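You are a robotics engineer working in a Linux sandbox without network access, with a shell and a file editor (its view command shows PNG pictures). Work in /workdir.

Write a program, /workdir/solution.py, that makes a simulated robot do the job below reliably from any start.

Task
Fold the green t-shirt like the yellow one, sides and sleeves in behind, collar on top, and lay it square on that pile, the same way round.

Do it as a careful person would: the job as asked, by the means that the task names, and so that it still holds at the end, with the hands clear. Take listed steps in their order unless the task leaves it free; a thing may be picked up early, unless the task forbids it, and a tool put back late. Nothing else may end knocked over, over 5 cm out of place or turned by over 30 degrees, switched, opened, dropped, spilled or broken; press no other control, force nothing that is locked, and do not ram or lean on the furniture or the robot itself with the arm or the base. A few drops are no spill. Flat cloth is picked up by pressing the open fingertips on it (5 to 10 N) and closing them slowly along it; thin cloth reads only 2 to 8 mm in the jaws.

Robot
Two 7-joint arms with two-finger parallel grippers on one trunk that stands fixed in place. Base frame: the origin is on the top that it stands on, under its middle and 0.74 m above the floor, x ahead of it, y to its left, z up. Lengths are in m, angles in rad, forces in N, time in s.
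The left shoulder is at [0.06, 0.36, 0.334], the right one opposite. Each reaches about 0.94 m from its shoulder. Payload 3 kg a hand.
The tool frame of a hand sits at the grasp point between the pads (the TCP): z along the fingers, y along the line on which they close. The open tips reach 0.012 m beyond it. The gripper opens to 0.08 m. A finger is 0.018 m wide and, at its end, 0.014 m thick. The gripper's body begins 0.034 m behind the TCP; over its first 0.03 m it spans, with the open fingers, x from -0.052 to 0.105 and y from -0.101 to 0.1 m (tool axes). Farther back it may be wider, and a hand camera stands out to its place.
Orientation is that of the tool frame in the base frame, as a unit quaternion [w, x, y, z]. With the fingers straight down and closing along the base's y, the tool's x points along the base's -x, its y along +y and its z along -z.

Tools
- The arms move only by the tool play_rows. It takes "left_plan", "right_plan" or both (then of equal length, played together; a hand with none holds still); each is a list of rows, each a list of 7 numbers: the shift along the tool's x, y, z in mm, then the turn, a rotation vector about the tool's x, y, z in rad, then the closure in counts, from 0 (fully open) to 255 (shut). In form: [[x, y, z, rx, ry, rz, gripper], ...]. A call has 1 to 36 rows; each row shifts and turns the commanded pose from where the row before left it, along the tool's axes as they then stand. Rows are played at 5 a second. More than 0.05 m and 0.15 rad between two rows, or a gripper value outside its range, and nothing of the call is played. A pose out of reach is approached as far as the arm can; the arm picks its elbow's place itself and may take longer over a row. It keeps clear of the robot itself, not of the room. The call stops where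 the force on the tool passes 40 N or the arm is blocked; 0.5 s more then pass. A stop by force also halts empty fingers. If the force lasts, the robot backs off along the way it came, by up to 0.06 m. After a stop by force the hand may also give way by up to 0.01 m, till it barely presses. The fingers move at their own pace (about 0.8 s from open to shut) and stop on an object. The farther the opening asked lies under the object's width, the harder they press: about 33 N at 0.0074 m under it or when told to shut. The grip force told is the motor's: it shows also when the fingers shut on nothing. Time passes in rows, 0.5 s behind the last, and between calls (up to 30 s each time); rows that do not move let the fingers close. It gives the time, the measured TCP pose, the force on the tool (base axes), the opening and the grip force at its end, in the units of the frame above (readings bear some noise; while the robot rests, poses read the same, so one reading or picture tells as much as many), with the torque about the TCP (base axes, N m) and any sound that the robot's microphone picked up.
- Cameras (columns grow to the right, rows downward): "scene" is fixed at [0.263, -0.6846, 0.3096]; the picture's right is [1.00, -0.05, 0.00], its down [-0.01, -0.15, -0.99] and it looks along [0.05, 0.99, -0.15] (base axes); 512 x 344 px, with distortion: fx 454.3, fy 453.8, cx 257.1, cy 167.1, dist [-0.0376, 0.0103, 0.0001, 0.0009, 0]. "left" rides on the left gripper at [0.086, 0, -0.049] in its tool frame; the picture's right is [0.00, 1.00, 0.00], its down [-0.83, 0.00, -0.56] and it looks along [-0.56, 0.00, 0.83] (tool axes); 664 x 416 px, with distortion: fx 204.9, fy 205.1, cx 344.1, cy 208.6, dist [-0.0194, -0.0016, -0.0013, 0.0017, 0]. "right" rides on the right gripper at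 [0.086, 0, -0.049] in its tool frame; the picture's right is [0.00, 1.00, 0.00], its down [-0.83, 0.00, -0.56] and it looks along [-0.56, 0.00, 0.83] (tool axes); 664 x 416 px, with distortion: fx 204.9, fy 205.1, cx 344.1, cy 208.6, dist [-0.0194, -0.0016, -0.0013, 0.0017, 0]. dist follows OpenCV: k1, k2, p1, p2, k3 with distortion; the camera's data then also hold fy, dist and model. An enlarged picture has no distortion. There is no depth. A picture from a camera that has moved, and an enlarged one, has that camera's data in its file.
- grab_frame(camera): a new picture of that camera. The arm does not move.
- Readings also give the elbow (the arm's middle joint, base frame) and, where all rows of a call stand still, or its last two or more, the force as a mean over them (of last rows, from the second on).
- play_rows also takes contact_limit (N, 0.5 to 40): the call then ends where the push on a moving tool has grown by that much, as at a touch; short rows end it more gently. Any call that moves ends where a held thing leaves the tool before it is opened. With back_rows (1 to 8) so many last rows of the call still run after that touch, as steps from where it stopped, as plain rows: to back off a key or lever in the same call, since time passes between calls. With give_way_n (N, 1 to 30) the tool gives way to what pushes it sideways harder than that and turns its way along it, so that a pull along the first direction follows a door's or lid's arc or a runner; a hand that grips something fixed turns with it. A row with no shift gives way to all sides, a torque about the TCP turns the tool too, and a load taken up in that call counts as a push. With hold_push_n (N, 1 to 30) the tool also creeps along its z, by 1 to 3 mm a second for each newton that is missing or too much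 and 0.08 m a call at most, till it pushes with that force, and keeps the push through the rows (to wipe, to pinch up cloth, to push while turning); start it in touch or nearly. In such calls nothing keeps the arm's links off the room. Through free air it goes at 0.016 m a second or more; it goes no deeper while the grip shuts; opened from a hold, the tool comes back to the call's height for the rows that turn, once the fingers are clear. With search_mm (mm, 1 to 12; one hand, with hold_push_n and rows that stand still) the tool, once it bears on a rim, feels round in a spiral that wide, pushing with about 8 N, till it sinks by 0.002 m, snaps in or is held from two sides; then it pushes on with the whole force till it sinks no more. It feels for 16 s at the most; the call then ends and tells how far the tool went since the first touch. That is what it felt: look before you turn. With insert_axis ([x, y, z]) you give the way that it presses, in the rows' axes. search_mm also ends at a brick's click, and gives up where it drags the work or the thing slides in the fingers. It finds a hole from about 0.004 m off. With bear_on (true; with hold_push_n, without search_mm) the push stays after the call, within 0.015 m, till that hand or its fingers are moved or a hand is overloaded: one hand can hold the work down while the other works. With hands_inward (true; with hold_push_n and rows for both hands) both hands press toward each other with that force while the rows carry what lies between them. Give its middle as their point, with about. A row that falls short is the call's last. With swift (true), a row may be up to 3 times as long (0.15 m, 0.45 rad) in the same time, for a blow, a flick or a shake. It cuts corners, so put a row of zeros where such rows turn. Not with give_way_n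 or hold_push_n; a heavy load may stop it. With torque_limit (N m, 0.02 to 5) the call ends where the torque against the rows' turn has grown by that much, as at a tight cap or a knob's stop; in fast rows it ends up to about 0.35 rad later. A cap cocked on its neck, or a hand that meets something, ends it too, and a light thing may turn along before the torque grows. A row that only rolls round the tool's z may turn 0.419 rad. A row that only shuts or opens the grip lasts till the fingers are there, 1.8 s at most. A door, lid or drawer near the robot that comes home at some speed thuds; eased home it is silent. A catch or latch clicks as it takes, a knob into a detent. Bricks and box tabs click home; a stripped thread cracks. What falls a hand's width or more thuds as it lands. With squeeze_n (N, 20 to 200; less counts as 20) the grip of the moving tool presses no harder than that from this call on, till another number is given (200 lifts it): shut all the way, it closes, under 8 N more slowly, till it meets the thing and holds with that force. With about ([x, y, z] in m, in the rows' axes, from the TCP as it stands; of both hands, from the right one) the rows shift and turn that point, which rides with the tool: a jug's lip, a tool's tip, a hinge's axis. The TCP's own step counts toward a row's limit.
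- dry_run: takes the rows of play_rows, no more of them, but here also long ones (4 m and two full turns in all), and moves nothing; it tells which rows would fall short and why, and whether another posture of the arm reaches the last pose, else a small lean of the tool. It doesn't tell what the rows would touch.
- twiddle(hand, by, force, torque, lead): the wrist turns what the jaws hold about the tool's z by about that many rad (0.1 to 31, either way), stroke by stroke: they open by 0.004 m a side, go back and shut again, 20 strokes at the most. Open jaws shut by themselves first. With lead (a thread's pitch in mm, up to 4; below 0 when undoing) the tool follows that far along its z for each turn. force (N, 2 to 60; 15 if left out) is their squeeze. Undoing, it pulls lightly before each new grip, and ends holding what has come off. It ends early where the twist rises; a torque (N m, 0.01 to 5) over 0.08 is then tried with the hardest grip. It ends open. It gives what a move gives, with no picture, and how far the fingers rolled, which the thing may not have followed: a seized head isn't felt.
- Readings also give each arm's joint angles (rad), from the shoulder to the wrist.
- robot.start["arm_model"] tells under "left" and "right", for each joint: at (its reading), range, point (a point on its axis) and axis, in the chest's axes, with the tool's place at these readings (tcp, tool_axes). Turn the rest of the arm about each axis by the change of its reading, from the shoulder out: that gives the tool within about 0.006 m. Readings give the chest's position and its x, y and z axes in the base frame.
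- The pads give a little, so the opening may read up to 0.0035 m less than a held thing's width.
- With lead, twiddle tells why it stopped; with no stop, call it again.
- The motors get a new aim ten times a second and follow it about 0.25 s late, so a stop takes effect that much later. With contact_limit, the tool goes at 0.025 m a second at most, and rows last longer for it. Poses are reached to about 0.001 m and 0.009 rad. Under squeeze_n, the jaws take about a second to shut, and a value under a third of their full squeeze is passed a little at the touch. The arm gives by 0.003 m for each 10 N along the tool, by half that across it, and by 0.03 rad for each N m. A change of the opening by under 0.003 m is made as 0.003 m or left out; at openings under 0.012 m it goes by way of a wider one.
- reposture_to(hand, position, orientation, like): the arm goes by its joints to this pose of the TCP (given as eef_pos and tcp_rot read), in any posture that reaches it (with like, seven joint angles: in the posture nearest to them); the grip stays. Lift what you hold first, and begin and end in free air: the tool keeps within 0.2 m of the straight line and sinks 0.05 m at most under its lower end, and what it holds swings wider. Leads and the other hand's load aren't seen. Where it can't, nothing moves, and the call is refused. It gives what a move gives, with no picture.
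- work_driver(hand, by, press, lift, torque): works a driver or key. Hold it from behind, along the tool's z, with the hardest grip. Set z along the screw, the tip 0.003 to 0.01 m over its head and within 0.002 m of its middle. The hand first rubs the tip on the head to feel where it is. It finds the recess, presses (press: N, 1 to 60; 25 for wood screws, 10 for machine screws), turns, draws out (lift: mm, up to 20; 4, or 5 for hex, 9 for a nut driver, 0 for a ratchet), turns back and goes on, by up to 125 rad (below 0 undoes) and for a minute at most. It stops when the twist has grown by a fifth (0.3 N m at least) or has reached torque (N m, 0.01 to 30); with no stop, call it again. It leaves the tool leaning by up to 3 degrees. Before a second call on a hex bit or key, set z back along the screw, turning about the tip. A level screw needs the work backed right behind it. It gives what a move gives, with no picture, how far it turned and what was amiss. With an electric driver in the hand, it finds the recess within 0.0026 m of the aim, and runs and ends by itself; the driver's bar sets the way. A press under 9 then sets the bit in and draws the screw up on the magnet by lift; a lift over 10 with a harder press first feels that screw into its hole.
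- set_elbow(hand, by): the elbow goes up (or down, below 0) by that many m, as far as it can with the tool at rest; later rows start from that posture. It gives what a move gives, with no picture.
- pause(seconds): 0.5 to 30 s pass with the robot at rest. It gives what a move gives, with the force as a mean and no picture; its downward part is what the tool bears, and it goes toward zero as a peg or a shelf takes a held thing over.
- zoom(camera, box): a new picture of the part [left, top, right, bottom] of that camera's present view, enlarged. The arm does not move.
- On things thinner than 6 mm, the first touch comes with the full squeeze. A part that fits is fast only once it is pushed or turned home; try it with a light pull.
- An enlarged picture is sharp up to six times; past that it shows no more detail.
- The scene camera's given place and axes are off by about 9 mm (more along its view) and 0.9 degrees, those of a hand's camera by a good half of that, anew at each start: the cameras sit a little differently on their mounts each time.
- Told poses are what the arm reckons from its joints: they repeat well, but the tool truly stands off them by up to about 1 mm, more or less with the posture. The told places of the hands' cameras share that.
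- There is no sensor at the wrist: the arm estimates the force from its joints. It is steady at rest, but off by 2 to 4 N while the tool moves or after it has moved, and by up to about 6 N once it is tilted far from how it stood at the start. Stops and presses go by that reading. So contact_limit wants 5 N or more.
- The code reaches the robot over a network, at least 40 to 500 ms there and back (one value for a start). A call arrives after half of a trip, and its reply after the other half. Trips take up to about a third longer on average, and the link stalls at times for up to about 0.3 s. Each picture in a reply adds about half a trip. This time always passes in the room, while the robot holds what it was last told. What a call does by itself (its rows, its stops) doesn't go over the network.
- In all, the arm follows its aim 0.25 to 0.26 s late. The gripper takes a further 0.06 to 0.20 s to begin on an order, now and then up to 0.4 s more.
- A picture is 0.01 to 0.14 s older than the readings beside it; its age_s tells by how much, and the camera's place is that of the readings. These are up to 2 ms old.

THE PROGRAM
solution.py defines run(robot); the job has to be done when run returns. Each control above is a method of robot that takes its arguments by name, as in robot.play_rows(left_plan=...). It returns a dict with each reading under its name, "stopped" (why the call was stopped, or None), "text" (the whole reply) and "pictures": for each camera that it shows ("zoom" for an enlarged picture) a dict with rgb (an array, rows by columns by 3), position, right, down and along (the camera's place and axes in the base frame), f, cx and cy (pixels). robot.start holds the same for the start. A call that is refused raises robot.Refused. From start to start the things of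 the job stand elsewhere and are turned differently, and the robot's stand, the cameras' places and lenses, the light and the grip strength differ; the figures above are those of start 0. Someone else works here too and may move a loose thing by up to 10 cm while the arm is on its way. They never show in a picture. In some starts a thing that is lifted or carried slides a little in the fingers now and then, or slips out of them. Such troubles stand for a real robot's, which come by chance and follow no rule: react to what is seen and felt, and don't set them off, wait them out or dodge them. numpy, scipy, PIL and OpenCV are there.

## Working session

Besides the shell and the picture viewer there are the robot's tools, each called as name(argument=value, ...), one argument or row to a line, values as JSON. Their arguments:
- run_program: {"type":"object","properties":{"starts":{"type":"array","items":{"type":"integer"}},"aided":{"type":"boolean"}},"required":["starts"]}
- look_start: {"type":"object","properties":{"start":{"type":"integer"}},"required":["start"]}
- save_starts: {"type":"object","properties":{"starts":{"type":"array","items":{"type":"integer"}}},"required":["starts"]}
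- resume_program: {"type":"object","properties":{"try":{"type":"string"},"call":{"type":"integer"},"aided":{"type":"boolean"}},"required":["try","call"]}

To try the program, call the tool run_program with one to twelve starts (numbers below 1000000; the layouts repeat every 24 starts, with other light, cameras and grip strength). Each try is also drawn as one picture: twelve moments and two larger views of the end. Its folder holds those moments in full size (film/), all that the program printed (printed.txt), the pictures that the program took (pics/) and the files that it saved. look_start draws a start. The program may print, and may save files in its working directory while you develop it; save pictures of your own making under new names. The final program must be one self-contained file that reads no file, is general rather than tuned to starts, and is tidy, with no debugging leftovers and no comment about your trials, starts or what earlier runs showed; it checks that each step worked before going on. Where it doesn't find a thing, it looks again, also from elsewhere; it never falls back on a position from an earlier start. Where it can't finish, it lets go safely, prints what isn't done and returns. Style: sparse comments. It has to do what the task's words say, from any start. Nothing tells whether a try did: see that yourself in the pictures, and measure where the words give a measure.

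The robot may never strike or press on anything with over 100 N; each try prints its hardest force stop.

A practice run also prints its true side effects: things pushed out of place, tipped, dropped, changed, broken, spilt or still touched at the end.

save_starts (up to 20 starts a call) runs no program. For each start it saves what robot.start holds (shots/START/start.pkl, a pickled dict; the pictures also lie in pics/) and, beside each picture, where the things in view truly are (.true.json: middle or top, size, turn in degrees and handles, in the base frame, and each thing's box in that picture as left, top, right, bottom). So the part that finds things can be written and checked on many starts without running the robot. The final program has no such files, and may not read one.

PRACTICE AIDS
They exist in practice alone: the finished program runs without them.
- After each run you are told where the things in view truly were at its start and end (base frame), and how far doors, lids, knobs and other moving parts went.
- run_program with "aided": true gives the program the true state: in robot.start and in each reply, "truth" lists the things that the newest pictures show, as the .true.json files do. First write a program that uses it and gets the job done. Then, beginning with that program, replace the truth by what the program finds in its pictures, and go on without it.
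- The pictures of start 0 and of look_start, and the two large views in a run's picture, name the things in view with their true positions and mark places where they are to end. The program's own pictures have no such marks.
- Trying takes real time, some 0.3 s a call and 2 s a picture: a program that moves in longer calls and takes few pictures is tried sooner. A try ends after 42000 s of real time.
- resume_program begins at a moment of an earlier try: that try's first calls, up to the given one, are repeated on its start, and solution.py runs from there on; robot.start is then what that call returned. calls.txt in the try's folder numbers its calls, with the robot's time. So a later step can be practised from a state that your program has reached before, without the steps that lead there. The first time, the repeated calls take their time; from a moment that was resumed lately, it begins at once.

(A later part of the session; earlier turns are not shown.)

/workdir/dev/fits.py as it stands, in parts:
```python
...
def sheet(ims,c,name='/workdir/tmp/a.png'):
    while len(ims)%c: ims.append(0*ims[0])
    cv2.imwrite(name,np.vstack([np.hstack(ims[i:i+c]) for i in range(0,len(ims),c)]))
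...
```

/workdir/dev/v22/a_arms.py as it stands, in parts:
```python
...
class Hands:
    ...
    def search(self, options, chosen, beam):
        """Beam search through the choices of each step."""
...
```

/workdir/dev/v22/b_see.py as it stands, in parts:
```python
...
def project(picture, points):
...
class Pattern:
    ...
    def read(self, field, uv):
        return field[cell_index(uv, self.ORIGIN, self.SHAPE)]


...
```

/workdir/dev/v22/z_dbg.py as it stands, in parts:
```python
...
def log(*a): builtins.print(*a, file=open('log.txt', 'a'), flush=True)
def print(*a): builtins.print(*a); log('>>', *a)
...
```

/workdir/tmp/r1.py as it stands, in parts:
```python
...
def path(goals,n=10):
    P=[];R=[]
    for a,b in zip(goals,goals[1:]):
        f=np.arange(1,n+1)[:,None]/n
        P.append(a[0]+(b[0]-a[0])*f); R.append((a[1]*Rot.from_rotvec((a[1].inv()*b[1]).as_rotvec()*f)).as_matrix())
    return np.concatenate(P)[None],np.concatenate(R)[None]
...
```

```bash
cd /workdir; grep -n -E "^>>|fit |pic|!!" runs/022_start55/log.txt | cut -c1-220 | head -60; echo; awk '/hanging the shirt by its hem/{c++} c==1' runs/022_start55/log.txt | head -12 | cut -c1-260; grep -n -B12 "hanging the shirt by its hem" runs/022_start55/log.txt | head -16 | cut -c1-260
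```

```text
4:pic 1 wide {'own_corners': [[0.301, 0.144, 0.003], [0.247, 0.113, 0.002], [0.216, 0.18, 0.001], [0.299, 0.006, 0.002]], 'neck': [0.206, 0.083, 0.002], 'lies_open': 0.22, 'corners': [[0.146, 0.084, 0.011], [0.31, 0.005,
8:pic 2 top {'own_corners': [[0.301, 0.144, 0.003], [0.247, 0.113, 0.002], [0.216, 0.18, 0.001], [0.299, 0.006, 0.002]], 'neck': [0.206, 0.083, 0.002], 'lies_open': 0.22, 'corners': [[0.146, 0.084, 0.011], [0.31, 0.005, 
12:pic 3 top {'own_corners': [[0.301, 0.144, 0.003], [0.247, 0.113, 0.002], [0.216, 0.18, 0.001], [0.299, 0.006, 0.002]], 'neck': [0.206, 0.083, 0.002], 'lies_open': 0.22, 'corners': [[0.146, 0.084, 0.011], [0.31, 0.005,
17:    !! ["stopped in row 12 (left hand): the force on the tool changed by as much as was asked; the commanded pose now lies on the row's line, as far along as the tool got"]
24:pic 4 top {'own_corners': [[0.301, 0.144, 0.003], [0.247, 0.113, 0.002], [0.216, 0.18, 0.001], [0.299, 0.006, 0.002]], 'neck': [0.206, 0.083, 0.002], 'lies_open': 0.22, 'corners': [[0.146, 0.084, 0.011], [0.31, 0.005,
25:  fit A0.033 p0.18 q0.16 t0.00 s0.29 h0.29 c0.00 [0.384 0.409] -1.82 len 0.407 spans [  0   0   0  60 122 153 156 158] [  0   0   0 -24  18  42  48  43]
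26:>> drawing the shirt out by its tips
40:pic 5 top {'own_corners': [[0.376, -0.13, 0.005], [0.328, -0.048, 0.012], [0.352, 0.051, 0.011], [0.469, -0.148, 0.006]], 'neck': [0.3, -0.089, 0.004], 'lies_open': 0.31, 'corners': [[0.268, 0.011, 0.008], [0.344, -0.
53:pic 6 top {'own_corners': [[0.401, -0.171, 0.002], [0.426, -0.016, 0.002], [0.373, 0.269, 0.027], [0.343, -0.131, 0.001]], 'neck': [0.389, 0.111, 0.002], 'lies_open': 0.38, 'corners': [[0.283, -0.105, 0.009], [0.426, 
68:pic 7 top {'own_corners': [[0.458, -0.233, 0.006], [0.252, -0.032, 0.001], [0.46, 0.215, 0.001], [0.187, -0.145, 0.002]], 'neck': [0.262, 0.105, 0.002], 'lies_open': 0.62, 'corners': [[0.281, 0.157, 0.002], [0.19, -0.
69:  fit A0.094 p1.22 q0.73 t0.91 s0.44 h0.03 c0.88 [0.252 0.113] -0.64 len 0.265 spans [217 245 249 239 225 213 203 164] [208 220 212 211 189 116  95  69]
76:    !! ['stops so far: 1, the hardest at 58 N', 'stopped in row 4 (right hand): the force on the tool passed its limit at 58 N (the readings are from after the stop); the commanded pose is now the measured one']
81:    !! ['stops so far: 1, the hardest at 58 N', "stopped in row 1 (right hand): the force on the tool changed by as much as was asked; the commanded pose now lies on the row's line, as far along as the tool got"]
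82:>> hanging the shirt by its top
90:pic 8 top {'own_corners': [[0.483, -0.135, 0.002], [0.463, 0.146, 0.002], [0.176, 0.162, 0.001], [0.144, -0.147, 0.001]], 'neck': [0.178, 0.016, 0.002], 'lies_open': 0.69, 'corners': [[0.158, 0.165, 0.003], [0.144, -0
91:  fit A0.106 p0.00 q0.51 t0.00 s0.88 h0.95 c0.00 [0.073 0.019] -0.02 len 0.415 spans [182 177 152 157 160 162 163 156] [155 166 157 158 160 161 160 159]
99:    !! ['stops so far: 1, the hardest at 58 N', "stopped in row 1 (right hand): the force on the tool changed by as much as was asked; the commanded pose now lies on the row's line, as far along as the tool got"]
100:>> hanging the shirt by its hem
109:pic 9 top {'own_corners': [[0.497, -0.148, 0.001], [0.287, -0.107, 0.015], [0.3, -0.034, 0.001], [0.173, -0.167, 0.05]], 'neck': [0.26, -0.192, 0.002], 'lies_open': 0.28, 'corners': [[0.174, -0.068, 0.015], [0.182, -
110:  fit A0.043 p0.84 q0.36 t0.00 s0.15 h0.18 c0.00 [ 0.075 -0.174] 0.41 len 0.289 spans [ 74  78  94  91  86  86  93 108] [20 34 60 68 70 66 70 73]
111:>> drawing the shirt out by its tips
127:pic 10 top {'own_corners': [[0.382, -0.258, 0.031], [0.463, -0.03, 0.04], [0.397, 0.162, 0.012], [0.353, -0.019, 0.018]], 'neck': [0.318, -0.016, 0.001], 'lies_open': 0.34, 'corners': [[0.325, 0.152, 0.01], [0.362, -
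140:pic 11 top {'own_corners': [[0.337, -0.215, 0.006], [0.397, 0.015, 0.002], [0.381, 0.264, 0.026], [0.379, -0.109, 0.008]], 'neck': [0.265, 0.099, 0.002], 'lies_open': 0.45, 'corners': [[0.33, 0.261, 0.009], [0.337, -
156:pic 12 top {'own_corners': [[0.467, -0.237, 0.002], [0.28, -0.051, 0.001], [0.479, 0.221, 0.001], [0.177, -0.117, 0.001]], 'neck': [0.253, 0.127, 0.002], 'lies_open': 0.68, 'corners': [[0.278, 0.176, 0.002], [0.176, 
157:  fit A0.103 p1.21 q0.79 t0.96 s0.48 h0.19 c0.84 [0.246 0.138] -0.75 len 0.308 spans [201 225 245 229 210 158 157 156] [210 217 226 197 119  96  75  50]
166:    !! ['stops so far: 1, the hardest at 58 N', "stopped in row 1 (left hand): the force on the tool changed by as much as was asked; the commanded pose now lies on the row's line, as far along as the tool got"]
167:>> hanging the shirt by its top
175:pic 13 top {'own_corners': [[0.468, -0.157, 0.002], [0.484, 0.155, 0.006], [0.154, 0.189, 0.001], [0.166, -0.187, 0.015]], 'neck': [0.169, 0.024, 0.002], 'lies_open': 0.69, 'corners': [[0.154, 0.189, 0.001], [0.169, 
176:  fit A0.106 p0.00 q0.51 t0.01 s0.89 h0.97 c0.00 [0.067 0.031] -0.07 len 0.416 spans [-68 221 174 155 158 162 163 164] [177 171 151 153 156 159 161 160]
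185:>> hanging the shirt by its hem
193:>> not done: the shirt is not folded and not on the pile

>> hanging the shirt by its hem
  plan 5 options cpu 0.2 best ['1.8']
    chose 1 base 0.5 leans l0.8,0.0 r0.6,0.2 |  | l0.8,0.0 r0.6,0.2 | l0.6,0.0 r0.3,0.0 | l0.3,0.0 r0.3,0.0 | l0.3,0.0 r0.3,0.0 |
  t=169.0 real=4615 play n=25 l:[0.498 0.142 0.024] w=0.0000 F=[-0.9  2.4 -0.3] q=[ 0.3   0.53  0.13  2.2   0.09  0.69 -1.25] r:[ 0.498 -0.14   0.024] w=0.0037 F=[-0.7  1.   0.1] q=[ 0.38  0.53  0.06  2.2   0.15  0.69 -1.24]
  t=171.2 real=4660 play n=4 l:[0.513 0.142 0.075] w=0.0219 F=[-0.2  1.6 -2.6] q=[ 0.28  0.44  0.13  2.17  0.09  0.81 -1.25] r:[ 0.514 -0.14   0.074] w=0.0218 F=[-0.1  2.1 -1.2] q=[ 0.37  0.44  0.06  2.17  0.13  0.81 -1.23]
  plan 5 options cpu 0.0 best ['0.0']
    chose 0 base 0.0 leans l0.6,0.0 r0.2,0.0 |  |
  t=174.4 real=4668 play n=7 l:[ 0.395 -0.     0.461] w=0.0799 F=[-1.2  2.  -2.2] q=[0.48 0.08 0.19 1.63 0.36 1.9  0.7 ] r:[ 0.462 -0.49   0.33 ] w=0.0218 F=[ 0.   2.4 -0.5] q=[ 0.01 -0.24 -0.28  2.29 -0.13  1.32 -0.61]
  t=176.3 real=4673 repo n=0 l:[0.395 0.    0.461] w=0.0799 F=[ 1.1  1.8 -1.8] q=[0.13 0.09 0.55 1.64 0.34 1.89 0.72]
pic 9 top {'own_corners': [[0.497, -0.148, 0.001], [0.287, -0.107, 0.015], [0.3, -0.034, 0.001], [0.173, -0.167, 0.05]], 'neck': [0.26, -0.192, 0.002], 'lies_open': 0.28, 'corners': [[0.174, -0.068, 0.015], [0.182, -0.194, 0.026], [0.502, -0.158, 0.014], [0.48
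  fit A0.043 p0.84 q0.36 t0.00 s0.15 h0.18 c0.00 [ 0.075 -0.174] 0.41 len 0.289 spans [ 74  78  94  91  86  86  93 108] [20 34 60 68 70 66 70 73]
>> drawing the shirt out by its tips
88-    chose 0 base 0.0 leans l0.6,0.0 r0.2,0.0 |  |
89-  t=142.4 real=3988 play n=7 l:[ 0.394 -0.     0.461] w=0.0801 F=[ 1.4  2.7 -2.2] q=[0.28 0.08 0.39 1.64 0.35 1.89 0.71] r:[ 0.46  -0.49   0.329] w=0.0221 F=[-1.4  3.1 -0.4] q=[-0.05 -0.24 -0.22  2.3  -0.12  1.32 -0.62]
90-pic 8 top {'own_corners': [[0.483, -0.135, 0.002], [0.463, 0.146, 0.002], [0.176, 0.162, 0.001], [0.144, -0.147, 0.001]], 'neck': [0.178, 0.016, 0.002], 'lies_open': 0.69, 'corners': [[0.158, 0.165, 0.003], [0.144, -0.16, 0.018], [0.483, -0.142, 0.01], [0.4
91-  fit A0.106 p0.00 q0.51 t0.00 s0.88 h0.95 c0.00 [0.073 0.019] -0.02 len 0.415 spans [182 177 152 157 160 162 163 156] [155 166 157 158 160 161 160 159]
92-  plan 36 options cpu 0.4 best ['0.2']
93-    chose 14 base 0.0 leans l0.2,0.0 r0.0,0.0 | l-0.0,-0.0 r0.0,0.0 | l-0.0,-0.0 r0.0,0.0 | l0.0,0.0 r0.0,0.0 | l0.0,0.0 r0.0,0.0 | l0.0,0.0 r0.0,0.0 |
94-  t=147.2 real=4007 play n=12 l:[0.451 0.135 0.022] w=0.0401 F=[ 2.  -1.2 -0.9] q=[ 0.36  0.43  0.12  2.51 -0.23  0.22 -0.9 ] r:[ 0.453 -0.124  0.022] w=0.0401 F=[0.8 1.  0.3] q=[ 0.5   0.43  0.03  2.49 -0.06  0.22 -0.96]
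95-  t=148.9 real=4042 play n=4 hold l:[0.451 0.134 0.015] w=0.0399 F=[-0.7  0.8  8.1] q=[ 0.37  0.45  0.11  2.5  -0.24  0.2  -0.89] r:[ 0.453 -0.124  0.016] w=0.0399 F=[-0.8  0.8  4.6] q=[ 0.51  0.45  0.02  2.48 -0.06  0.2  -0.96]
96-  t=157.4 real=4249 play n=5 hold l:[0.452 0.134 0.015] w=0.0061 F=[-0.1  0.9  7.6] q=[ 0.36  0.45  0.12  2.5  -0.24  0.2  -0.89] r:[ 0.454 -0.124  0.016] w=0.0041 F=[1.6 1.2 7.8] q=[ 0.5   0.45  0.02  2.48 -0.06  0.2  -0.96]
97-  t=160.6 real=4340 play n=11 l:[0.419 0.128 0.438] w=0.0054 F=[ 1.7 -0.8 -0.7] q=[ 0.29 -0.43  0.24  2.23  0.1   1.34 -1.11] r:[ 0.419 -0.13   0.438] w=0.0039 F=[ 0.9  2.  -0.8] q=[ 0.47 -0.42  0.08  2.23  0.04  1.34 -1.01]
98-  t=162.7 real=4421 play n=1 cont l:[0.419 0.146 0.437] w=0.0000 F=[0.6 0.4 0. ] q=[ 0.28 -0.46  0.21  2.26  0.09  1.34 -1.14] r:[ 0.42  -0.148  0.438] w=0.0039 F=[0.7 1.1 0.3] q=[ 0.46 -0.45  0.06  2.26  0.03  1.34 -1.04]
99-    !! ['stops so far: 1, the hardest at 58 N', "stopped in row 1 (right hand): the force on the tool changed by as much as was asked; the commanded pose now lies on the row's line, as far along as the tool got"]
100:>> hanging the shirt by its hem
--
173-    chose 0 base 0.0 leans l0.6,0.0 r0.2,0.0 |  |
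174-  t=310.0 real=7944 play n=10 l:[0.394 0.001 0.461] w=0.0797 F=[ 1.2  2.4 -1.5] q=[0.31 0.08 0.36 1.64 0.35 1.89 0.71] r:[ 0.461 -0.49   0.33 ] w=0.0218 F=[1.1 2.3 0.3] q=[ 0.18 -0.26 -0.43  2.29 -0.17  1.33 -0.57]
```

```bash
cd /workdir; grep -n -E "^>>|fit |!!" runs/022_start43/log.txt | cut -c1-220 | head -60; cat dev/tops2.py
```

```text
17:    !! ["stopped in row 14 (left hand): the force on the tool changed by as much as was asked; the commanded pose now lies on the row's line, as far along as the tool got"]
25:  fit A0.033 p0.14 q0.15 t0.00 s0.17 h0.38 c0.00 [ 0.402 -0.176] 2.45 len 0.413 spans [  0   0   0  48 126 158 154 137] [  0   0   0 -26  43  55  45   8]
26:>> drawing the shirt out by its tips
68:  fit A0.081 p0.95 q0.60 t0.94 s0.23 h0.00 c0.82 [0.35  0.201] -1.10 len 0.262 spans [194 221 237 236 224 213 201 195] [123 109  91  76  64  51  35  27]
77:    !! ["stopped in row 1 (right hand): the force on the tool changed by as much as was asked; the commanded pose now lies on the row's line, as far along as the tool got"]
78:>> hanging the shirt by its top
87:  fit A0.115 p1.11 q0.67 t0.74 s0.59 h0.43 c0.64 [0.096 0.069] -0.21 len 0.404 spans [211 229 215 159 157 155 152 148] [121  96 107 122 135 145 152 139]
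95:    !! ["stopped in row 1 (left hand): the force on the tool changed by as much as was asked; the commanded pose now lies on the row's line, as far along as the tool got"]
96:>> hanging the shirt by its hem
105:  fit A0.122 p1.14 q0.88 t0.80 s0.85 h0.53 c0.75 [0.114 0.026] 0.01 len 0.388 spans [195 184 174 169 173 173 172 168] [162 167 167 160 142 140 135 131]
106:>> folding the first side behind
120:  fit A0.112 p1.12 q0.00 t0.00 s0.26 h0.00 c0.92 [ 0.42 -0.22] 1.67 len 0.426 spans [ 94  98 101 108 112 118 123 124] [201 237 211 150 146 141 138 133]
121:>> drawing the shirt out by its tips
163:  fit A0.086 p0.00 q0.40 t0.93 s0.44 h0.04 c0.00 [ 0.253 -0.146] 0.70 len 0.261 spans [170 182 180 177 160  94  72  53] [204 227 243 237 224 211 196 158]
165:>> drawing the shirt out by its tips
207:>> not done: the shirt is not folded and not on the pile
import sys; sys.path.insert(0,'/workdir/dev')
from fits import *
# usage: tops2.py RUN starts [slice] [scale] [cols]
run=sys.argv[1]; starts=sys.argv[2].split(','); sl=sys.argv[3] if len(sys.argv)>3 else '2:'; k=float(sys.argv[4]) if len(sys.argv)>4 else 0.55
rows=[]
for s in starts:
    d=sorted(glob.glob(f'/workdir/runs/{run}_start{s}'))[0]; row=[]
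    for f in eval("sorted(glob.glob(d+'/p*_top*.pkl'))["+sl+"]"):
        p,t=pickle.load(open(f,'rb')); hi=p['position'][2]>0.57
        rgb=plan_view(p,0.05 if hi else 0.005); im=rgb[:,:,::-1].copy(); px=lambda xy:np.round((np.asarray(xy)-MAP_ORIGIN)/CELL)[...,::-1].astype(np.int32)
        if t:
            for c,col in zip(t['own_corners']+[t['neck']],[(0,0,255),(0,140,255),(255,255,0),(255,100,0),(255,255,255)]): cv2.circle(im,tuple(px(c[:2])),3,col,-1)
        c=int(np.clip(px(p['position'][:2])[0],160,560)); im=im[45:305,c-160:c+160]
        if hi: im=cv2.resize(im[50:212,60:260],(320,260),interpolation=cv2.INTER_CUBIC)
        im=cv2.resize(im,None,fx=k,fy=k,interpolation=cv2.INTER_AREA if k<1 else cv2.INTER_CUBIC)
        cv2.putText(im,s+':'+f.split('/')[-1][1:3],(3,14),0,0.45,(255,255,255),1); row.append(im)
    rows.append(row)
if len(sys.argv)>5:
    c=int(sys.argv[5]); rows=[r[i:i+c] for r in rows for i in range(0,len(r),c)] if c>0 else [sum(rows,[])[i:i-c] for i in range(0,len(sum(rows,[])),-c)]
n=max(map(len,rows)); z=np.zeros_like(next(r for r in rows if r)[0])
cv2.imwrite('/workdir/tmp/a.png',np.vstack([np.hstack(r+[z]*(n-len(r))) for r in rows]))
```

```bash
cd /workdir; cat > tmp/taut.py <<'E'
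import glob,re,sys
for f in sorted(glob.glob('runs/0[12][0-9]_start*/log.txt')):
    L=open(f).read().split('\n')
    for i,l in enumerate(L):
        if 'play n=1 cont' in l and ' r:' in l and ' l:' in l:
            def parse(l):
                m=re.findall(r'[lr]:\[([^\]]*)\] w=([0-9.]+) F=\[([^\]]*)\]',l); return [([float(x) for x in a.split()],float(w),[float(x) for x in F.split()]) for a,w,F in m]
            j=i-1
            while 'play' not in L[j]: j-=1
            a,b=parse(L[j]),parse(l)
            if len(a)<2: continue
            nxt=[x for x in L[i+1:i+4] if x.startswith('>>')]
            print(f.split('/')[1], nxt[0][-4:] if nxt else '', 'half %.3f->%.3f'%((a[0][0][1]-a[1][0][1])/2,(b[0][0][1]-b[1][0][1])/2),'w',a[0][1],a[1][1],'->',b[0][1],b[1][1],'Fy',b[0][2][1],b[1][2][1],'stop' if 'stopped' in L[i+1] else '')
E
python3 tmp/taut.py | tail -75; python3 dev/tops2.py 022 43 6:13 0.9 4
```

```text
018_start7  half 0.196->0.206 w 0.0046 0.0029 -> 0.0048 0.0029 Fy -1.6 1.9 stop
018_start7  half 0.135->0.145 w 0.0035 0.0044 -> 0.0035 0.0046 Fy -2.2 2.3 
020_start11  half 0.194->0.205 w 0.004 0.0031 -> 0.0043 0.0031 Fy -4.1 3.1 stop
020_start11  half 0.129->0.142 w 0.0043 0.0043 -> 0.0043 0.0043 Fy -3.0 3.6 stop
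020_start12  half 0.201->0.212 w 0.0042 0.0032 -> 0.0042 0.0032 Fy -1.2 5.2 stop
020_start12  half 0.134->0.147 w 0.0046 0.0046 -> 0.0046 0.0046 Fy -1.6 2.0 stop
020_start13  half 0.197->0.203 w 0.0033 0.0044 -> 0.0033 0.0044 Fy -0.4 1.1 stop
020_start13  half 0.134->0.150 w 0.0044 0.0044 -> 0.0041 0.0044 Fy -3.2 5.6 
020_start14  half 0.204->0.218 w 0.0044 0.0047 -> 0.0046 0.0049 Fy -2.1 4.8 
020_start14  half 0.136->0.148 w 0.0032 0.0042 -> 0.0032 0.0042 Fy -2.7 4.2 
020_start15  half 0.158->0.169 w 0.0044 0.0047 -> 0.0044 0.0049 Fy -1.1 4.7 stop
020_start16  half 0.189->0.206 w 0.0028 0.005 -> 0.0028 0.0053 Fy -5.3 1.8 stop
020_start16  half 0.137->0.147 w 0.0045 0.0025 -> 0.0045 0.0025 Fy -5.1 1.3 
020_start16  half 0.203->0.217 w 0.0034 0.0028 -> 0.0036 0.0028 Fy -3.1 0.8 
020_start16  half 0.135->0.147 w 0.0042 0.0031 -> 0.0042 0.0031 Fy -6.3 2.3 stop
020_start16  half 0.206->0.216 w 0.0059 0.0034 -> 0.0059 0.0034 Fy -3.4 1.1 
020_start5  half 0.192->0.203 w 0.0042 0.0046 -> 0.0046 0.0049 Fy -2.9 2.8 stop
020_start5  half 0.135->0.139 w 0.0035 0.0035 -> 0.0035 0.0035 Fy -1.4 1.3 
020_start6  half 0.208->0.220 w 0.0031 0.0029 -> 0.0031 0.0029 Fy -3.3 4.1 
020_start6  half 0.141->0.149 w 0.0041 0.0046 -> 0.0041 0.0046 Fy -1.8 0.8 
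020_start7  half 0.187->0.198 w 0.0042 0.0043 -> 0.0042 0.0043 Fy -1.5 0.3 stop
020_start7  half 0.133->0.146 w 0.0023 0.0044 -> 0.0023 0.0043 Fy -2.3 1.0 
020_start8  half 0.186->0.203 w 0.0032 0.0035 -> 0.0032 0.0035 Fy -1.8 3.8 stop
020_start8  half 0.132->0.141 w 0.0032 0.0032 -> 0.0032 0.0032 Fy -2.3 3.0 
020_start8  half 0.195->0.207 w 0.0041 0.0026 -> 0.0041 0.0026 Fy -1.4 3.3 
020_start8  half 0.132->0.142 w 0.0043 0.0035 -> 0.0043 0.0035 Fy -4.6 3.6 stop
021_start17  half 0.177->0.192 w 0.0034 0.0046 -> 0.0038 0.0046 Fy -3.6 3.8 stop
021_start17  half 0.128->0.143 w 0.0042 0.0042 -> 0.0042 0.0042 Fy -4.9 4.9 stop
021_start18  half 0.175->0.193 w 0.0023 0.0032 -> 0.0025 0.0032 Fy -1.1 3.3 stop
021_start18  half 0.132->0.149 w 0.0031 0.0045 -> 0.0031 0.0045 Fy -2.1 5.1 stop
021_start18  half 0.130->0.140 w 0.0038 0.0034 -> 0.0038 0.0034 Fy -1.8 2.4 stop
021_start19  half 0.172->0.186 w 0.005 0.005 -> 0.0053 0.005 Fy -2.9 3.5 stop
021_start19  half 0.119->0.133 w 0.0043 0.0039 -> 0.0043 0.0039 Fy -1.4 3.7 stop
021_start19  half 0.176->0.200 w 0.0039 0.0064 -> 0.0039 0.0064 Fy -0.4 3.5 
021_start20  half 0.203->0.215 w 0.0035 0.004 -> 0.0035 0.004 Fy -3.1 4.9 stop
021_start20  half 0.141->0.150 w 0.0045 0.003 -> 0.0045 0.003 Fy -1.3 1.8 
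021_start21  half 0.120->0.145 w 0.0024 0.0044 -> 0.0024 0.0044 Fy -3.5 4.5 stop
021_start21  half 0.118->0.128 w 0.0028 0.0048 -> 0.0028 0.0048 Fy -0.6 2.2 stop
021_start23  half 0.183->0.192 w 0.0046 0.0061 -> 0.0046 0.0061 Fy -1.6 1.1 stop
021_start23  half 0.132->0.142 w 0.0046 0.0042 -> 0.0046 0.0042 Fy -3.5 2.0 
021_start23  half 0.171->0.182 w 0.0038 0.003 -> 0.0038 0.003 Fy -2.4 3.2 stop
021_start24  half 0.173->0.185 w 0.0044 0.0037 -> 0.0044 0.0041 Fy -4.1 1.8 stop
021_start24  half 0.136->0.147 w 0.0041 0.0037 -> 0.0041 0.0037 Fy -3.2 2.6 
021_start29  half 0.191->0.206 w 0.0041 0.0038 -> 0.0043 0.0041 Fy -3.5 5.0 stop
021_start29  half 0.139->0.149 w 0.0049 0.0043 -> 0.0049 0.0043 Fy -0.4 5.7 
021_start31  half 0.130->0.141 w 0.0047 0.0044 -> 0.0047 0.0044 Fy -2.1 3.4 
021_start33  half 0.175->0.192 w 0.0022 0.0025 -> 0.0022 0.0025 Fy -3.3 1.3 stop
021_start33  half 0.126->0.142 w 0.004 0.0043 -> 0.004 0.0043 Fy -3.1 2.5 
021_start33  half 0.176->0.186 w 0.0032 0.0043 -> 0.0032 0.0047 Fy -0.4 1.5 stop
021_start33  half 0.131->0.142 w 0.0032 0.004 -> 0.0032 0.004 Fy -0.4 0.9 stop
021_start33  half 0.177->0.211 w 0.004 0.0054 -> 0.004 0.0036 Fy -1.7 1.1 
021_start33  half 0.132->0.143 w 0.0036 0.004 -> 0.0036 0.004 Fy -2.4 1.5 
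021_start40  half 0.190->0.205 w 0.0031 0.0048 -> 0.0031 0.0048 Fy -3.9 5.2 stop
021_start40  half 0.135->0.147 w 0.0037 0.0037 -> 0.0037 0.0037 Fy -3.3 4.3 
021_start40  half 0.195->0.208 w 0.0037 0.0037 -> 0.0041 0.0037 Fy -3.7 5.3 stop
022_start35  hem half 0.135->0.147 w 0.0044 0.0046 -> 0.0044 0.0046 Fy -0.2 2.5 
022_start42  top half 0.196->0.209 w 0.004 0.005 -> 0.0044 0.005 Fy -4.0 4.0 stop
022_start42  hem half 0.136->0.150 w 0.0046 0.004 -> 0.0046 0.004 Fy -2.0 3.1 
022_start43  hem half 0.117->0.139 w 0.0023 0.0041 -> 0.0023 0.0041 Fy -3.5 4.5 stop
022_start45  top half 0.197->0.211 w 0.0037 0.0037 -> 0.0037 0.0039 Fy -5.0 2.8 stop
022_start45  hem half 0.132->0.146 w 0.0028 0.0041 -> 0.0028 0.0041 Fy -4.3 3.7 stop
022_start47  top half 0.197->0.208 w 0.0035 0.0029 -> 0.0035 0.0029 Fy -4.7 4.5 stop
022_start47  hem half 0.139->0.150 w 0.0042 0.0041 -> 0.0042 0.0042 Fy -2.9 3.2 
022_start48  top half 0.201->0.217 w 0.0045 0.0025 -> 0.005 0.0028 Fy -7.2 4.8 stop
022_start48  hem half 0.128->0.143 w 0.0059 0.0045 -> 0.0045 0.0045 Fy -1.4 1.4 stop
022_start55  top half 0.203->0.216 w 0.0037 0.0043 -> 0.0037 0.0044 Fy -2.0 5.5 stop
022_start55  hem half 0.129->0.147 w 0.0054 0.0039 -> 0.0 0.0039 Fy 0.4 1.1 stop
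022_start55  top half 0.199->0.207 w 0.0039 0.0037 -> 0.0041 0.0039 Fy -2.9 2.8 stop
022_start55  hem half 0.135->0.148 w 0.0048 0.0041 -> 0.0048 0.0041 Fy -4.0 5.0 
022_start57  top half 0.200->0.214 w 0.0033 0.0026 -> 0.0033 0.0026 Fy -2.9 0.5 stop
022_start57  hem half 0.139->0.149 w 0.003 0.0041 -> 0.003 0.0041 Fy -3.9 2.6 
022_start62  top half 0.202->0.215 w 0.005 0.003 -> 0.0056 0.003 Fy -3.8 3.4 stop
022_start62  hem half 0.134->0.149 w 0.005 0.0036 -> 0.005 0.0036 Fy -4.3 5.1 
022_start64  top half 0.203->0.214 w 0.0032 0.0038 -> 0.0032 0.0038 Fy -4.8 3.6 stop
022_start64  hem half 0.136->0.148 w 0.0042 0.0038 -> 0.0042 0.0038 Fy -3.1 3.4 
```

View /workdir/tmp/a.png

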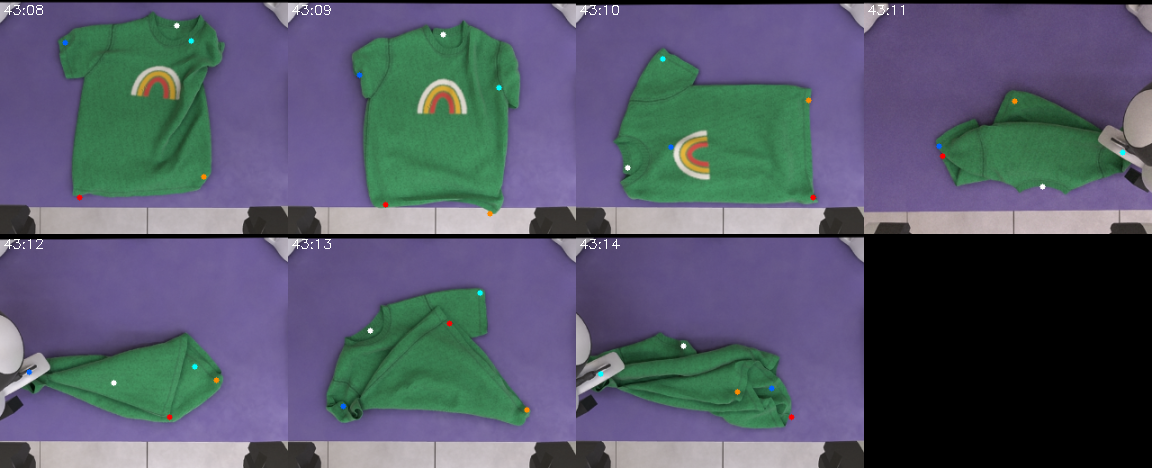

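```bash
cd /workdir; cat > tmp/flat.py <<'E'
import glob,re,sys
for f in sorted(glob.glob('runs/02[0-9]_start*/log.txt')):
    L=open(f).read().split('\n')
    for i,l in enumerate(L):
        if l.startswith('>> folding the first'):
            prev=[x for x in L[:i] if x.startswith('  fit')][-1]
            nxt=[x for x in L[i:] if x.startswith('  fit')][:1]
            act=[x for x in L[i+1:] if x.startswith('>>')][:1]
            def sh(x):
                m=re.findall(r'\[([^\]]*)\]',x); a=[list(map(int,s.split())) for s in m[1:]]
                return a
            a=sh(prev); b=sh(nxt[0]) if nxt else [[0]*8]*2
            b=min(b,key=sum)
            print(f.split('/')[1][:3]+'_'+f.split('/')[1][9:].ljust(3), ' '.join(prev.split()[3:8]), re.search(r'len \S+',prev).group(0)[4:], a[0][4::3],a[1][4::3],'->',b[0],b[3],b[7], act[0][3:18] if act else '')
E
python3 tmp/flat.py; python3 tmp/widen.py 022
```

```text
020_11  q0.94 t0.90 s0.88 h0.82 c0.86 0.401 [164, 165] [155, 154] -> 87 86 81 folding the sec
020_12  q1.01 t0.95 s0.80 h0.98 c0.85 0.415 [162, 163] [159, 160] -> 82 85 89 folding the sec
020_13  q1.04 t0.90 s0.91 h0.92 c0.84 0.410 [160, 158] [159, 162] -> 80 83 87 folding the sec
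020_14  q0.87 t0.89 s0.69 h0.93 c0.83 0.420 [164, 165] [161, 160] -> 189 174 163 the arms cannot
020_14  q0.71 t0.95 s0.70 h0.18 c0.82 0.395 [165, 163] [161, 158] -> 83 90 90 folding the sec
020_15  q0.44 t0.78 s0.50 h0.61 c0.87 0.424 [171, 176] [166, 165] -> 202 169 161 the arms cannot
020_15  q0.47 t0.84 s0.49 h0.62 c0.82 0.426 [170, 171] [167, 161] -> 76 87 87 folding the sec
020_16  q0.90 t0.93 s0.83 h0.38 c0.90 0.397 [165, 166] [154, 152] -> 173 154 162 the arms cannot
020_16  q0.78 t0.96 s0.73 h0.00 c0.90 0.372 [161, 166] [153, 154] -> 77 84 124 drawing the shi
020_5   q0.37 t0.43 s0.53 h0.83 c0.77 0.434 [172, 171] [165, 156] -> 88 94 101 folding the sec
020_6   q0.74 t0.77 s0.61 h0.96 c0.83 0.423 [163, 161] [166, 168] -> 88 93 98 folding the sec
020_7   q0.99 t0.95 s0.77 h0.99 c0.87 0.412 [169, 171] [158, 152] -> 81 79 78 folding the sec
020_8   q0.82 t0.94 s0.72 h0.01 c0.89 0.382 [160, 161] [161, 161] -> 177 156 165 the arms cannot
020_8   q0.93 t0.79 s0.82 h0.57 c0.88 0.397 [164, 165] [156, 153] -> 79 86 101 folding the sec
021_17  q0.80 t0.64 s0.81 h0.17 c0.89 0.382 [163, 169] [144, 139] -> 81 87 99 folding the sec
021_19  q0.82 t0.79 s0.77 h0.00 c0.94 0.368 [162, 173] [149, 145] -> 79 67 122 drawing the shi
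021_20  q0.93 t0.93 s0.72 h0.85 c0.91 0.403 [164, 164] [161, 159] -> 82 82 87 folding the sec
021_21  q0.84 t0.46 s0.94 h0.88 c0.51 0.400 [170, 166] [143, 145] -> 92 66 95 folding the sec
021_23  q0.86 t0.95 s0.69 h0.00 c0.91 0.356 [161, 158] [154, 155] -> 79 80 115 folding the sec
021_24  q0.75 t0.77 s0.75 h0.00 c0.83 0.372 [157, 154] [156, 163] -> 77 67 150 drawing the shi
021_29  q1.05 t0.89 s0.89 h0.84 c0.96 0.405 [163, 165] [156, 154] -> 77 79 86 folding the sec
021_31  q0.87 t0.76 s0.90 h0.56 c0.92 0.394 [163, 170] [150, 146] -> 79 83 100 folding the sec
021_40  q0.87 t0.92 s0.76 h0.00 c0.89 0.368 [165, 169] [150, 144] -> 78 78 121 drawing the shi
022_28  q0.88 t0.95 s0.85 h0.55 c0.88 0.403 [151, 150] [150, 159] -> 80 79 100 folding the sec
022_42  q0.98 t0.89 s0.82 h0.88 c0.89 0.406 [162, 163] [159, 158] -> 82 86 93 folding the sec
022_43  q0.88 t0.80 s0.85 h0.53 c0.75 0.388 [173, 168] [142, 131] -> 94 108 124 drawing the shi
022_45  q0.86 t0.89 s0.93 h0.55 c0.86 0.398 [161, 162] [158, 152] -> 72 74 75 folding the sec
022_47  q0.94 t0.94 s0.87 h0.72 c0.87 0.401 [165, 168] [157, 153] -> 82 90 103 folding the sec
022_48  q1.02 t0.96 s0.87 h0.86 c0.88 0.406 [163, 162] [158, 157] -> 79 87 105 folding the sec
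022_57  q0.96 t0.89 s0.84 h0.70 c0.91 0.400 [164, 165] [157, 154] -> 84 88 88 folding the sec
022_62  q0.85 t0.95 s0.80 h0.56 c0.86 0.400 [165, 166] [157, 155] -> 83 88 93 folding the sec
022_64  q0.96 t0.92 s0.90 h0.68 c0.87 0.402 [162, 163] [157, 152] -> 73 77 81 folding the sec
022_42 nk-1 1stR [87 90 91 91] [109 109 108 102] | 2nd [61 64 71 75] [84 85 78 73] a0.06 wL/R 62/68 44/48
022_45 nk+1 1stL [74 73 74 73] [92 92 85 77] | 2nd [78 81 90 85] [ 89 112 108  93] a-0.05 wL/R 67/67 62/62
022_47 nk-1 1stR [82 84 85 89] [103 104 102  95] | 2nd [72 72 72 72] [76 75 70 65] a0.02 wL/R 70/69 66/63
022_48 nk-1 1stR [82 83 85 88] [102 123 124 105] | 2nd [67 69 70 69] [86 86 72 67] a0.07 wL/R 70/62 64/42
022_57 nk+1 1stL [83 84 84 85] [99 96 92 89] | 2nd [71 73 76 79] [96 96 91 80] a-0.06 wL/R 78/70 59/59
022_62 nk-1 1stR [80 82 84 87] [110 109 105  96] | 2nd [69 70 72 73] [85 84 79 70] a0.10 wL/R 79/73 69/50
022_64 nk+1 1stL [76 75 78 79] [ 99 103  97  88] | 2nd [76 80 81 82] [95 95 93 83] a-0.01 wL/R 67/67 48/61
```

```bash
cd /workdir; cat tmp/after.py; cat dev/pk.py; for s in 42 45 47 48 57 62 64; do f=$(ls runs/022_start$s/p*_top.pkl | tail -1); python3 - <<E
import pickle,numpy as np
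p,t=pickle.load(open('$f','rb')); print('$f'.split('/')[1:], {k:v for k,v in t.items() if k not in ('name','box','own_corners')})
E
grep "edges" runs/022_start$s/log.txt | tail -1; done
```

```text
import sys,glob,pickle,re,numpy as np,importlib.util,os
os.chdir('/workdir/tmp')
sp=importlib.util.spec_from_file_location('sol','/workdir/solution.py'); S=importlib.util.module_from_spec(sp); sp.loader.exec_module(S)
out={'top':[],'hem':[]}
for d in sorted(sum([glob.glob(f'/workdir/runs/{r}_start*') for r in sys.argv[1].split(',')],[])):
    L=open(d+'/log.txt').read().split('\n'); ph=None
    for i,l in enumerate(L):
        if l.startswith('pic') and ' top' in l: k=int(l.split()[1])
        if l.startswith('>>'): ph=l.split()[-1] if 'hanging' in l else None
        if l.startswith('  fit') and ph:
            p,t=pickle.load(open(d+'/p%02d_top.pkl'%k,'rb'))
            c=np.array(t['own_corners'])[:,:2]; a=S.heading(c[:2].mean(0)-np.array(t['neck'][:2])); cr=lambda v:np.cross(np.r_[S.direction(a),0],np.r_[v,0])[2]
            m=re.match(r'  fit (.*) \[.*\] (\S+) len (\S+)',l); fa=S.wrap(float(m[2]))
            out[ph].append(f"{d[15:].replace('start','')}:{k} {m[1].replace('0.','.')} a{fa:.1f}/{a:.1f} sl{cr(c[2]-c[3]):.2f} hm{cr(c[0]-c[1]):.2f}".replace('0.','.')); ph=None
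for k,v in out.items():
    print('after',k)
    for i in range(0,len(v),2): print(' | '.join(x.ljust(68) for x in v[i:i+2]))
import sys,glob,cv2,numpy as np,pickle
sys.path.insert(0,'/workdir/dev')
from fits import *
# usage: pk.py run_startK/pNN ...  -> packets on the pile
ims=[]
for a in sys.argv[1:]:
    f=glob.glob(f'/workdir/runs/{a}_*.pkl')[0]
    p,t=pickle.load(open(f,'rb')); c=np.array(p['position'][:2]); k=0.00085
    if 'side' in f:
        im=cv2.resize(p['rgb'][:,:,::-1],(377,251)); im=np.vstack([im,np.zeros((126,377,3),np.uint8)])
    else:
        X,Y=np.meshgrid(c[0]+np.arange(-0.16,0.16,k),c[1]+np.arange(-0.16,0.16,k),indexing='ij')
        uv=project(p,np.dstack([X,Y,0*X+0.05])).astype(np.float32); im=cv2.remap(p['rgb'],uv[...,0],uv[...,1],cv2.INTER_CUBIC)[:,:,::-1].copy()
        cv2.rectangle(im,(int((0.16-0.0945)/k),int((0.16-0.117)/k)),(int((0.16+0.0945)/k),int((0.16+0.112)/k)),(255,255,255),1)
    cv2.putText(im,a.replace('start',''),(4,18),0,0.6,(255,255,255),2); ims.append(im)
sheet(ims,min(4,len(ims)))
['022_start42', 'p14_top.pkl'] {'centre': [0.329, 0.431, 0.056], 'corners': [[0.217, 0.516, 0.046], [0.235, 0.332, 0.045], [0.432, 0.356, 0.051], [0.414, 0.515, 0.056]], 'top_z': 0.08, 'lies_open': 0.29, 'neck': [0.215, 0.438, 0.043]}
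>> edges [0.01  0.007 0.003 0.005] size [0.006 0.005] collar 0.011 0.92 0 bulges [0.005 0.002 0.005] angle 0.016
['022_start45', 'p17_top.pkl'] {'centre': [0.325, 0.342, 0.056], 'corners': [[0.211, 0.262, 0.05], [0.43, 0.262, 0.047], [0.417, 0.415, 0.059], [0.233, 0.444, 0.04]], 'top_z': 0.077, 'lies_open': 0.28, 'neck': [0.212, 0.351, 0.043]}
>> edges [0.008 0.014 0.017 0.001] size [0.019 0.008] collar 0.016 0.93 0 bulges [0.006 0.005 0.013] angle 0.040
['022_start47', 'p17_top.pkl'] {'centre': [0.325, 0.43, 0.056], 'corners': [[0.211, 0.514, 0.064], [0.227, 0.353, 0.065], [0.422, 0.356, 0.056], [0.421, 0.513, 0.059]], 'top_z': 0.079, 'lies_open': 0.25, 'neck': [0.216, 0.447, 0.047]}
>> edges [ 0.001  0.009 -0.002 -0.001] size [-0.009  0.001] collar 0.012 0.82 0 bulges [0.003 0.003 0.006] angle 0.026
['022_start48', 'p14_top.pkl'] {'centre': [0.333, 0.435, 0.057], 'corners': [[0.219, 0.523, 0.053], [0.24, 0.346, 0.046], [0.432, 0.369, 0.055], [0.417, 0.522, 0.052]], 'top_z': 0.082, 'lies_open': 0.28, 'neck': [0.22, 0.445, 0.043]}
>> edges [0.02  0.003 0.008 0.004] size [0.021 0.   ] collar 0.015 0.95 0 bulges [0.013 0.002 0.01 ] angle 0.003
['022_start57', 'p18_top.pkl'] {'centre': [0.324, 0.331, 0.056], 'corners': [[0.227, 0.43, 0.05], [0.218, 0.245, 0.045], [0.424, 0.248, 0.051], [0.418, 0.414, 0.066]], 'top_z': 0.079, 'lies_open': 0.27, 'neck': [0.214, 0.336, 0.044]}
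>> edges [0.007 0.01  0.01  0.   ] size [0.01  0.003] collar 0.001 0.89 0 bulges [0.004 0.002 0.01 ] angle -0.051
['022_start62', 'p14_top.pkl'] {'centre': [0.331, 0.428, 0.055], 'corners': [[0.215, 0.515, 0.054], [0.249, 0.32, 0.051], [0.432, 0.357, 0.05], [0.417, 0.518, 0.053]], 'top_z': 0.075, 'lies_open': 0.28, 'neck': [0.217, 0.432, 0.043]}
>> edges [ 0.016  0.007 -0.004  0.006] size [0.005 0.006] collar 0.008 0.94 0 bulges [0.006 0.002 0.007] angle 0.072
['022_start64', 'p14_top.pkl'] {'centre': [0.323, 0.44, 0.055], 'corners': [[0.234, 0.537, 0.042], [0.217, 0.355, 0.068], [0.419, 0.355, 0.055], [0.421, 0.52, 0.056]], 'top_z': 0.081, 'lies_open': 0.28, 'neck': [0.214, 0.436, 0.044]}
>> edges [0.002 0.008 0.018 0.   ] size [0.013 0.001] collar -0.005 0.87 0 bulges [0.008 0.002 0.009] angle 0.005
```

```bash
cd /workdir; python3 dev/pk.py 022_start42/p14 022_start45/p17 022_start47/p17 022_start48/p14 022_start57/p18 022_start62/p14 022_start64/p14 022_start64/p15
```

```text
(no output)
```

View /workdir/tmp/a.png

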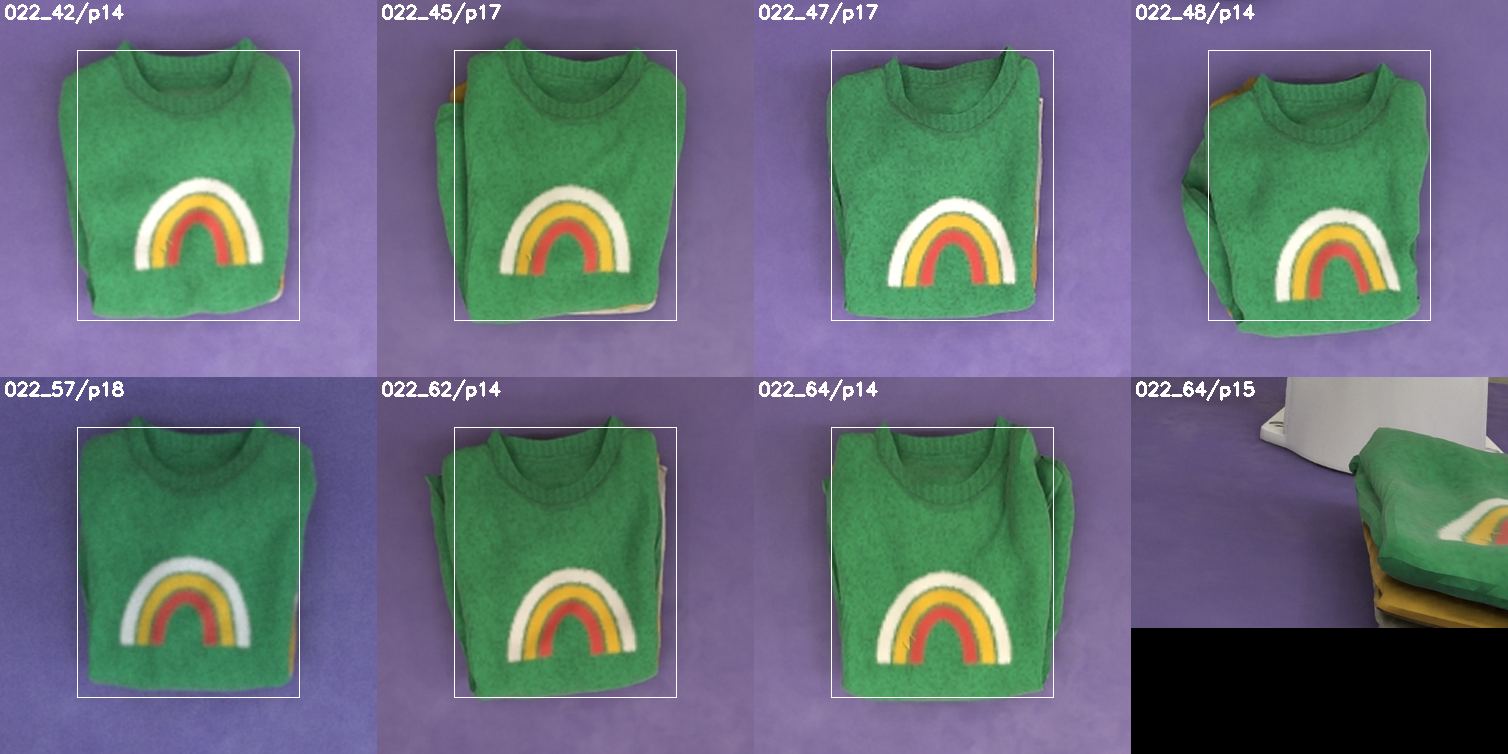

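```bash
cd /workdir; for s in 42 45 47 48 57 62 64; do echo "== $s"; grep -E "^  fit|^>> fold" runs/022_start$s/log.txt | grep -B1 -E "second|across" | grep fit | sed 's/.*\] \(\S*\) len/\1 len/'; done; python3 - <<'E'
import sys,glob,cv2,numpy as np,pickle
sys.path.insert(0,'/workdir/dev')
from fits import *
ims=[]
for s in (42,45,47,48,57,62,64):
    L=open(f'/workdir/runs/022_start{s}/log.txt').read().split('\n')
    for l in L:
        if l.startswith('pic') and ' top' in l: k=int(l.split()[1])
        if 'across' in l: break
    p,t=pickle.load(open(f'/workdir/runs/022_start{s}/p{k:02d}_top.pkl','rb'))
    c=np.array(t['centre'][:2]); r=0.001
    X,Y=np.meshgrid(c[0]+np.arange(-0.125,0.125,r),c[1]+np.arange(-0.25,0.25,r),indexing='ij')
    uv=project(p,np.dstack([X,Y,0*X+0.01])).astype(np.float32); im=cv2.remap(p['rgb'],uv[...,0],uv[...,1],cv2.INTER_CUBIC)[:,:,::-1].copy()
    for q,col in zip(t['own_corners']+[t['neck']],[(0,0,255),(0,140,255),(255,255,0),(255,100,0),(255,255,255)]): cv2.circle(im,(int((q[1]-c[1]+0.25)/r),int((q[0]-c[0]+0.125)/r)),4,col,-1)
    cv2.putText(im,str(s),(4,18),0,0.6,(255,255,255),2); ims.append(im)
sheet(ims,3)
E
```

```text
== 42
1.61 len 0.436 spans [82 86 86 86 88 88 90 93] [216 245 217 161 159 159 157 157]
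1.59 len 0.434 spans [ 91  90  91  90  91  92  97 100] [64 71 74 77 78 80 84 87]
== 45
-1.59 len 0.427 spans [237 228 203 165 167 170 173 176] [72 73 73 74 73 73 74 75]
-1.60 len 0.434 spans [ 81  94  83  88  93  96 101 103] [72 73 74 73 73 74 75 78]
== 47
1.64 len 0.427 spans [ 82  84  87  90  93  96 100 103] [213 249 222 161 158 156 153 150]
1.64 len 0.429 spans [85 85 88 91 94 96 97 96] [71 72 71 72 74 75 74 71]
== 48
1.65 len 0.430 spans [ 79  82  84  87  89  92  96 105] [220 247 220 160 158 157 154 152]
1.65 len 0.433 spans [ 83  85  86  90  93  94 100 112] [68 69 70 68 69 69 70 70]
== 57
-1.60 len 0.429 spans [220 245 218 163 161 160 161 161] [84 88 87 88 88 89 88 88]
-1.58 len 0.431 spans [215 226 200 151 151 152 154 153] [84 87 87 88 88 87 85 84]
-1.60 len 0.432 spans [73 76 78 81 83 87 89 92] [84 85 86 86 89 89 90 91]
== 62
1.63 len 0.429 spans [83 85 87 88 90 94 97 93] [216 242 218 159 157 155 154 152]
1.64 len 0.433 spans [ 84  83  86  91  93  97 101 102] [69 71 73 73 74 73 74 74]
== 64
-1.60 len 0.427 spans [215 235 199 162 163 165 166 168] [73 74 76 77 78 80 81 81]
-1.64 len 0.428 spans [81 82 82 84 87 89 90 91] [75 76 79 80 83 86 89 93]
```

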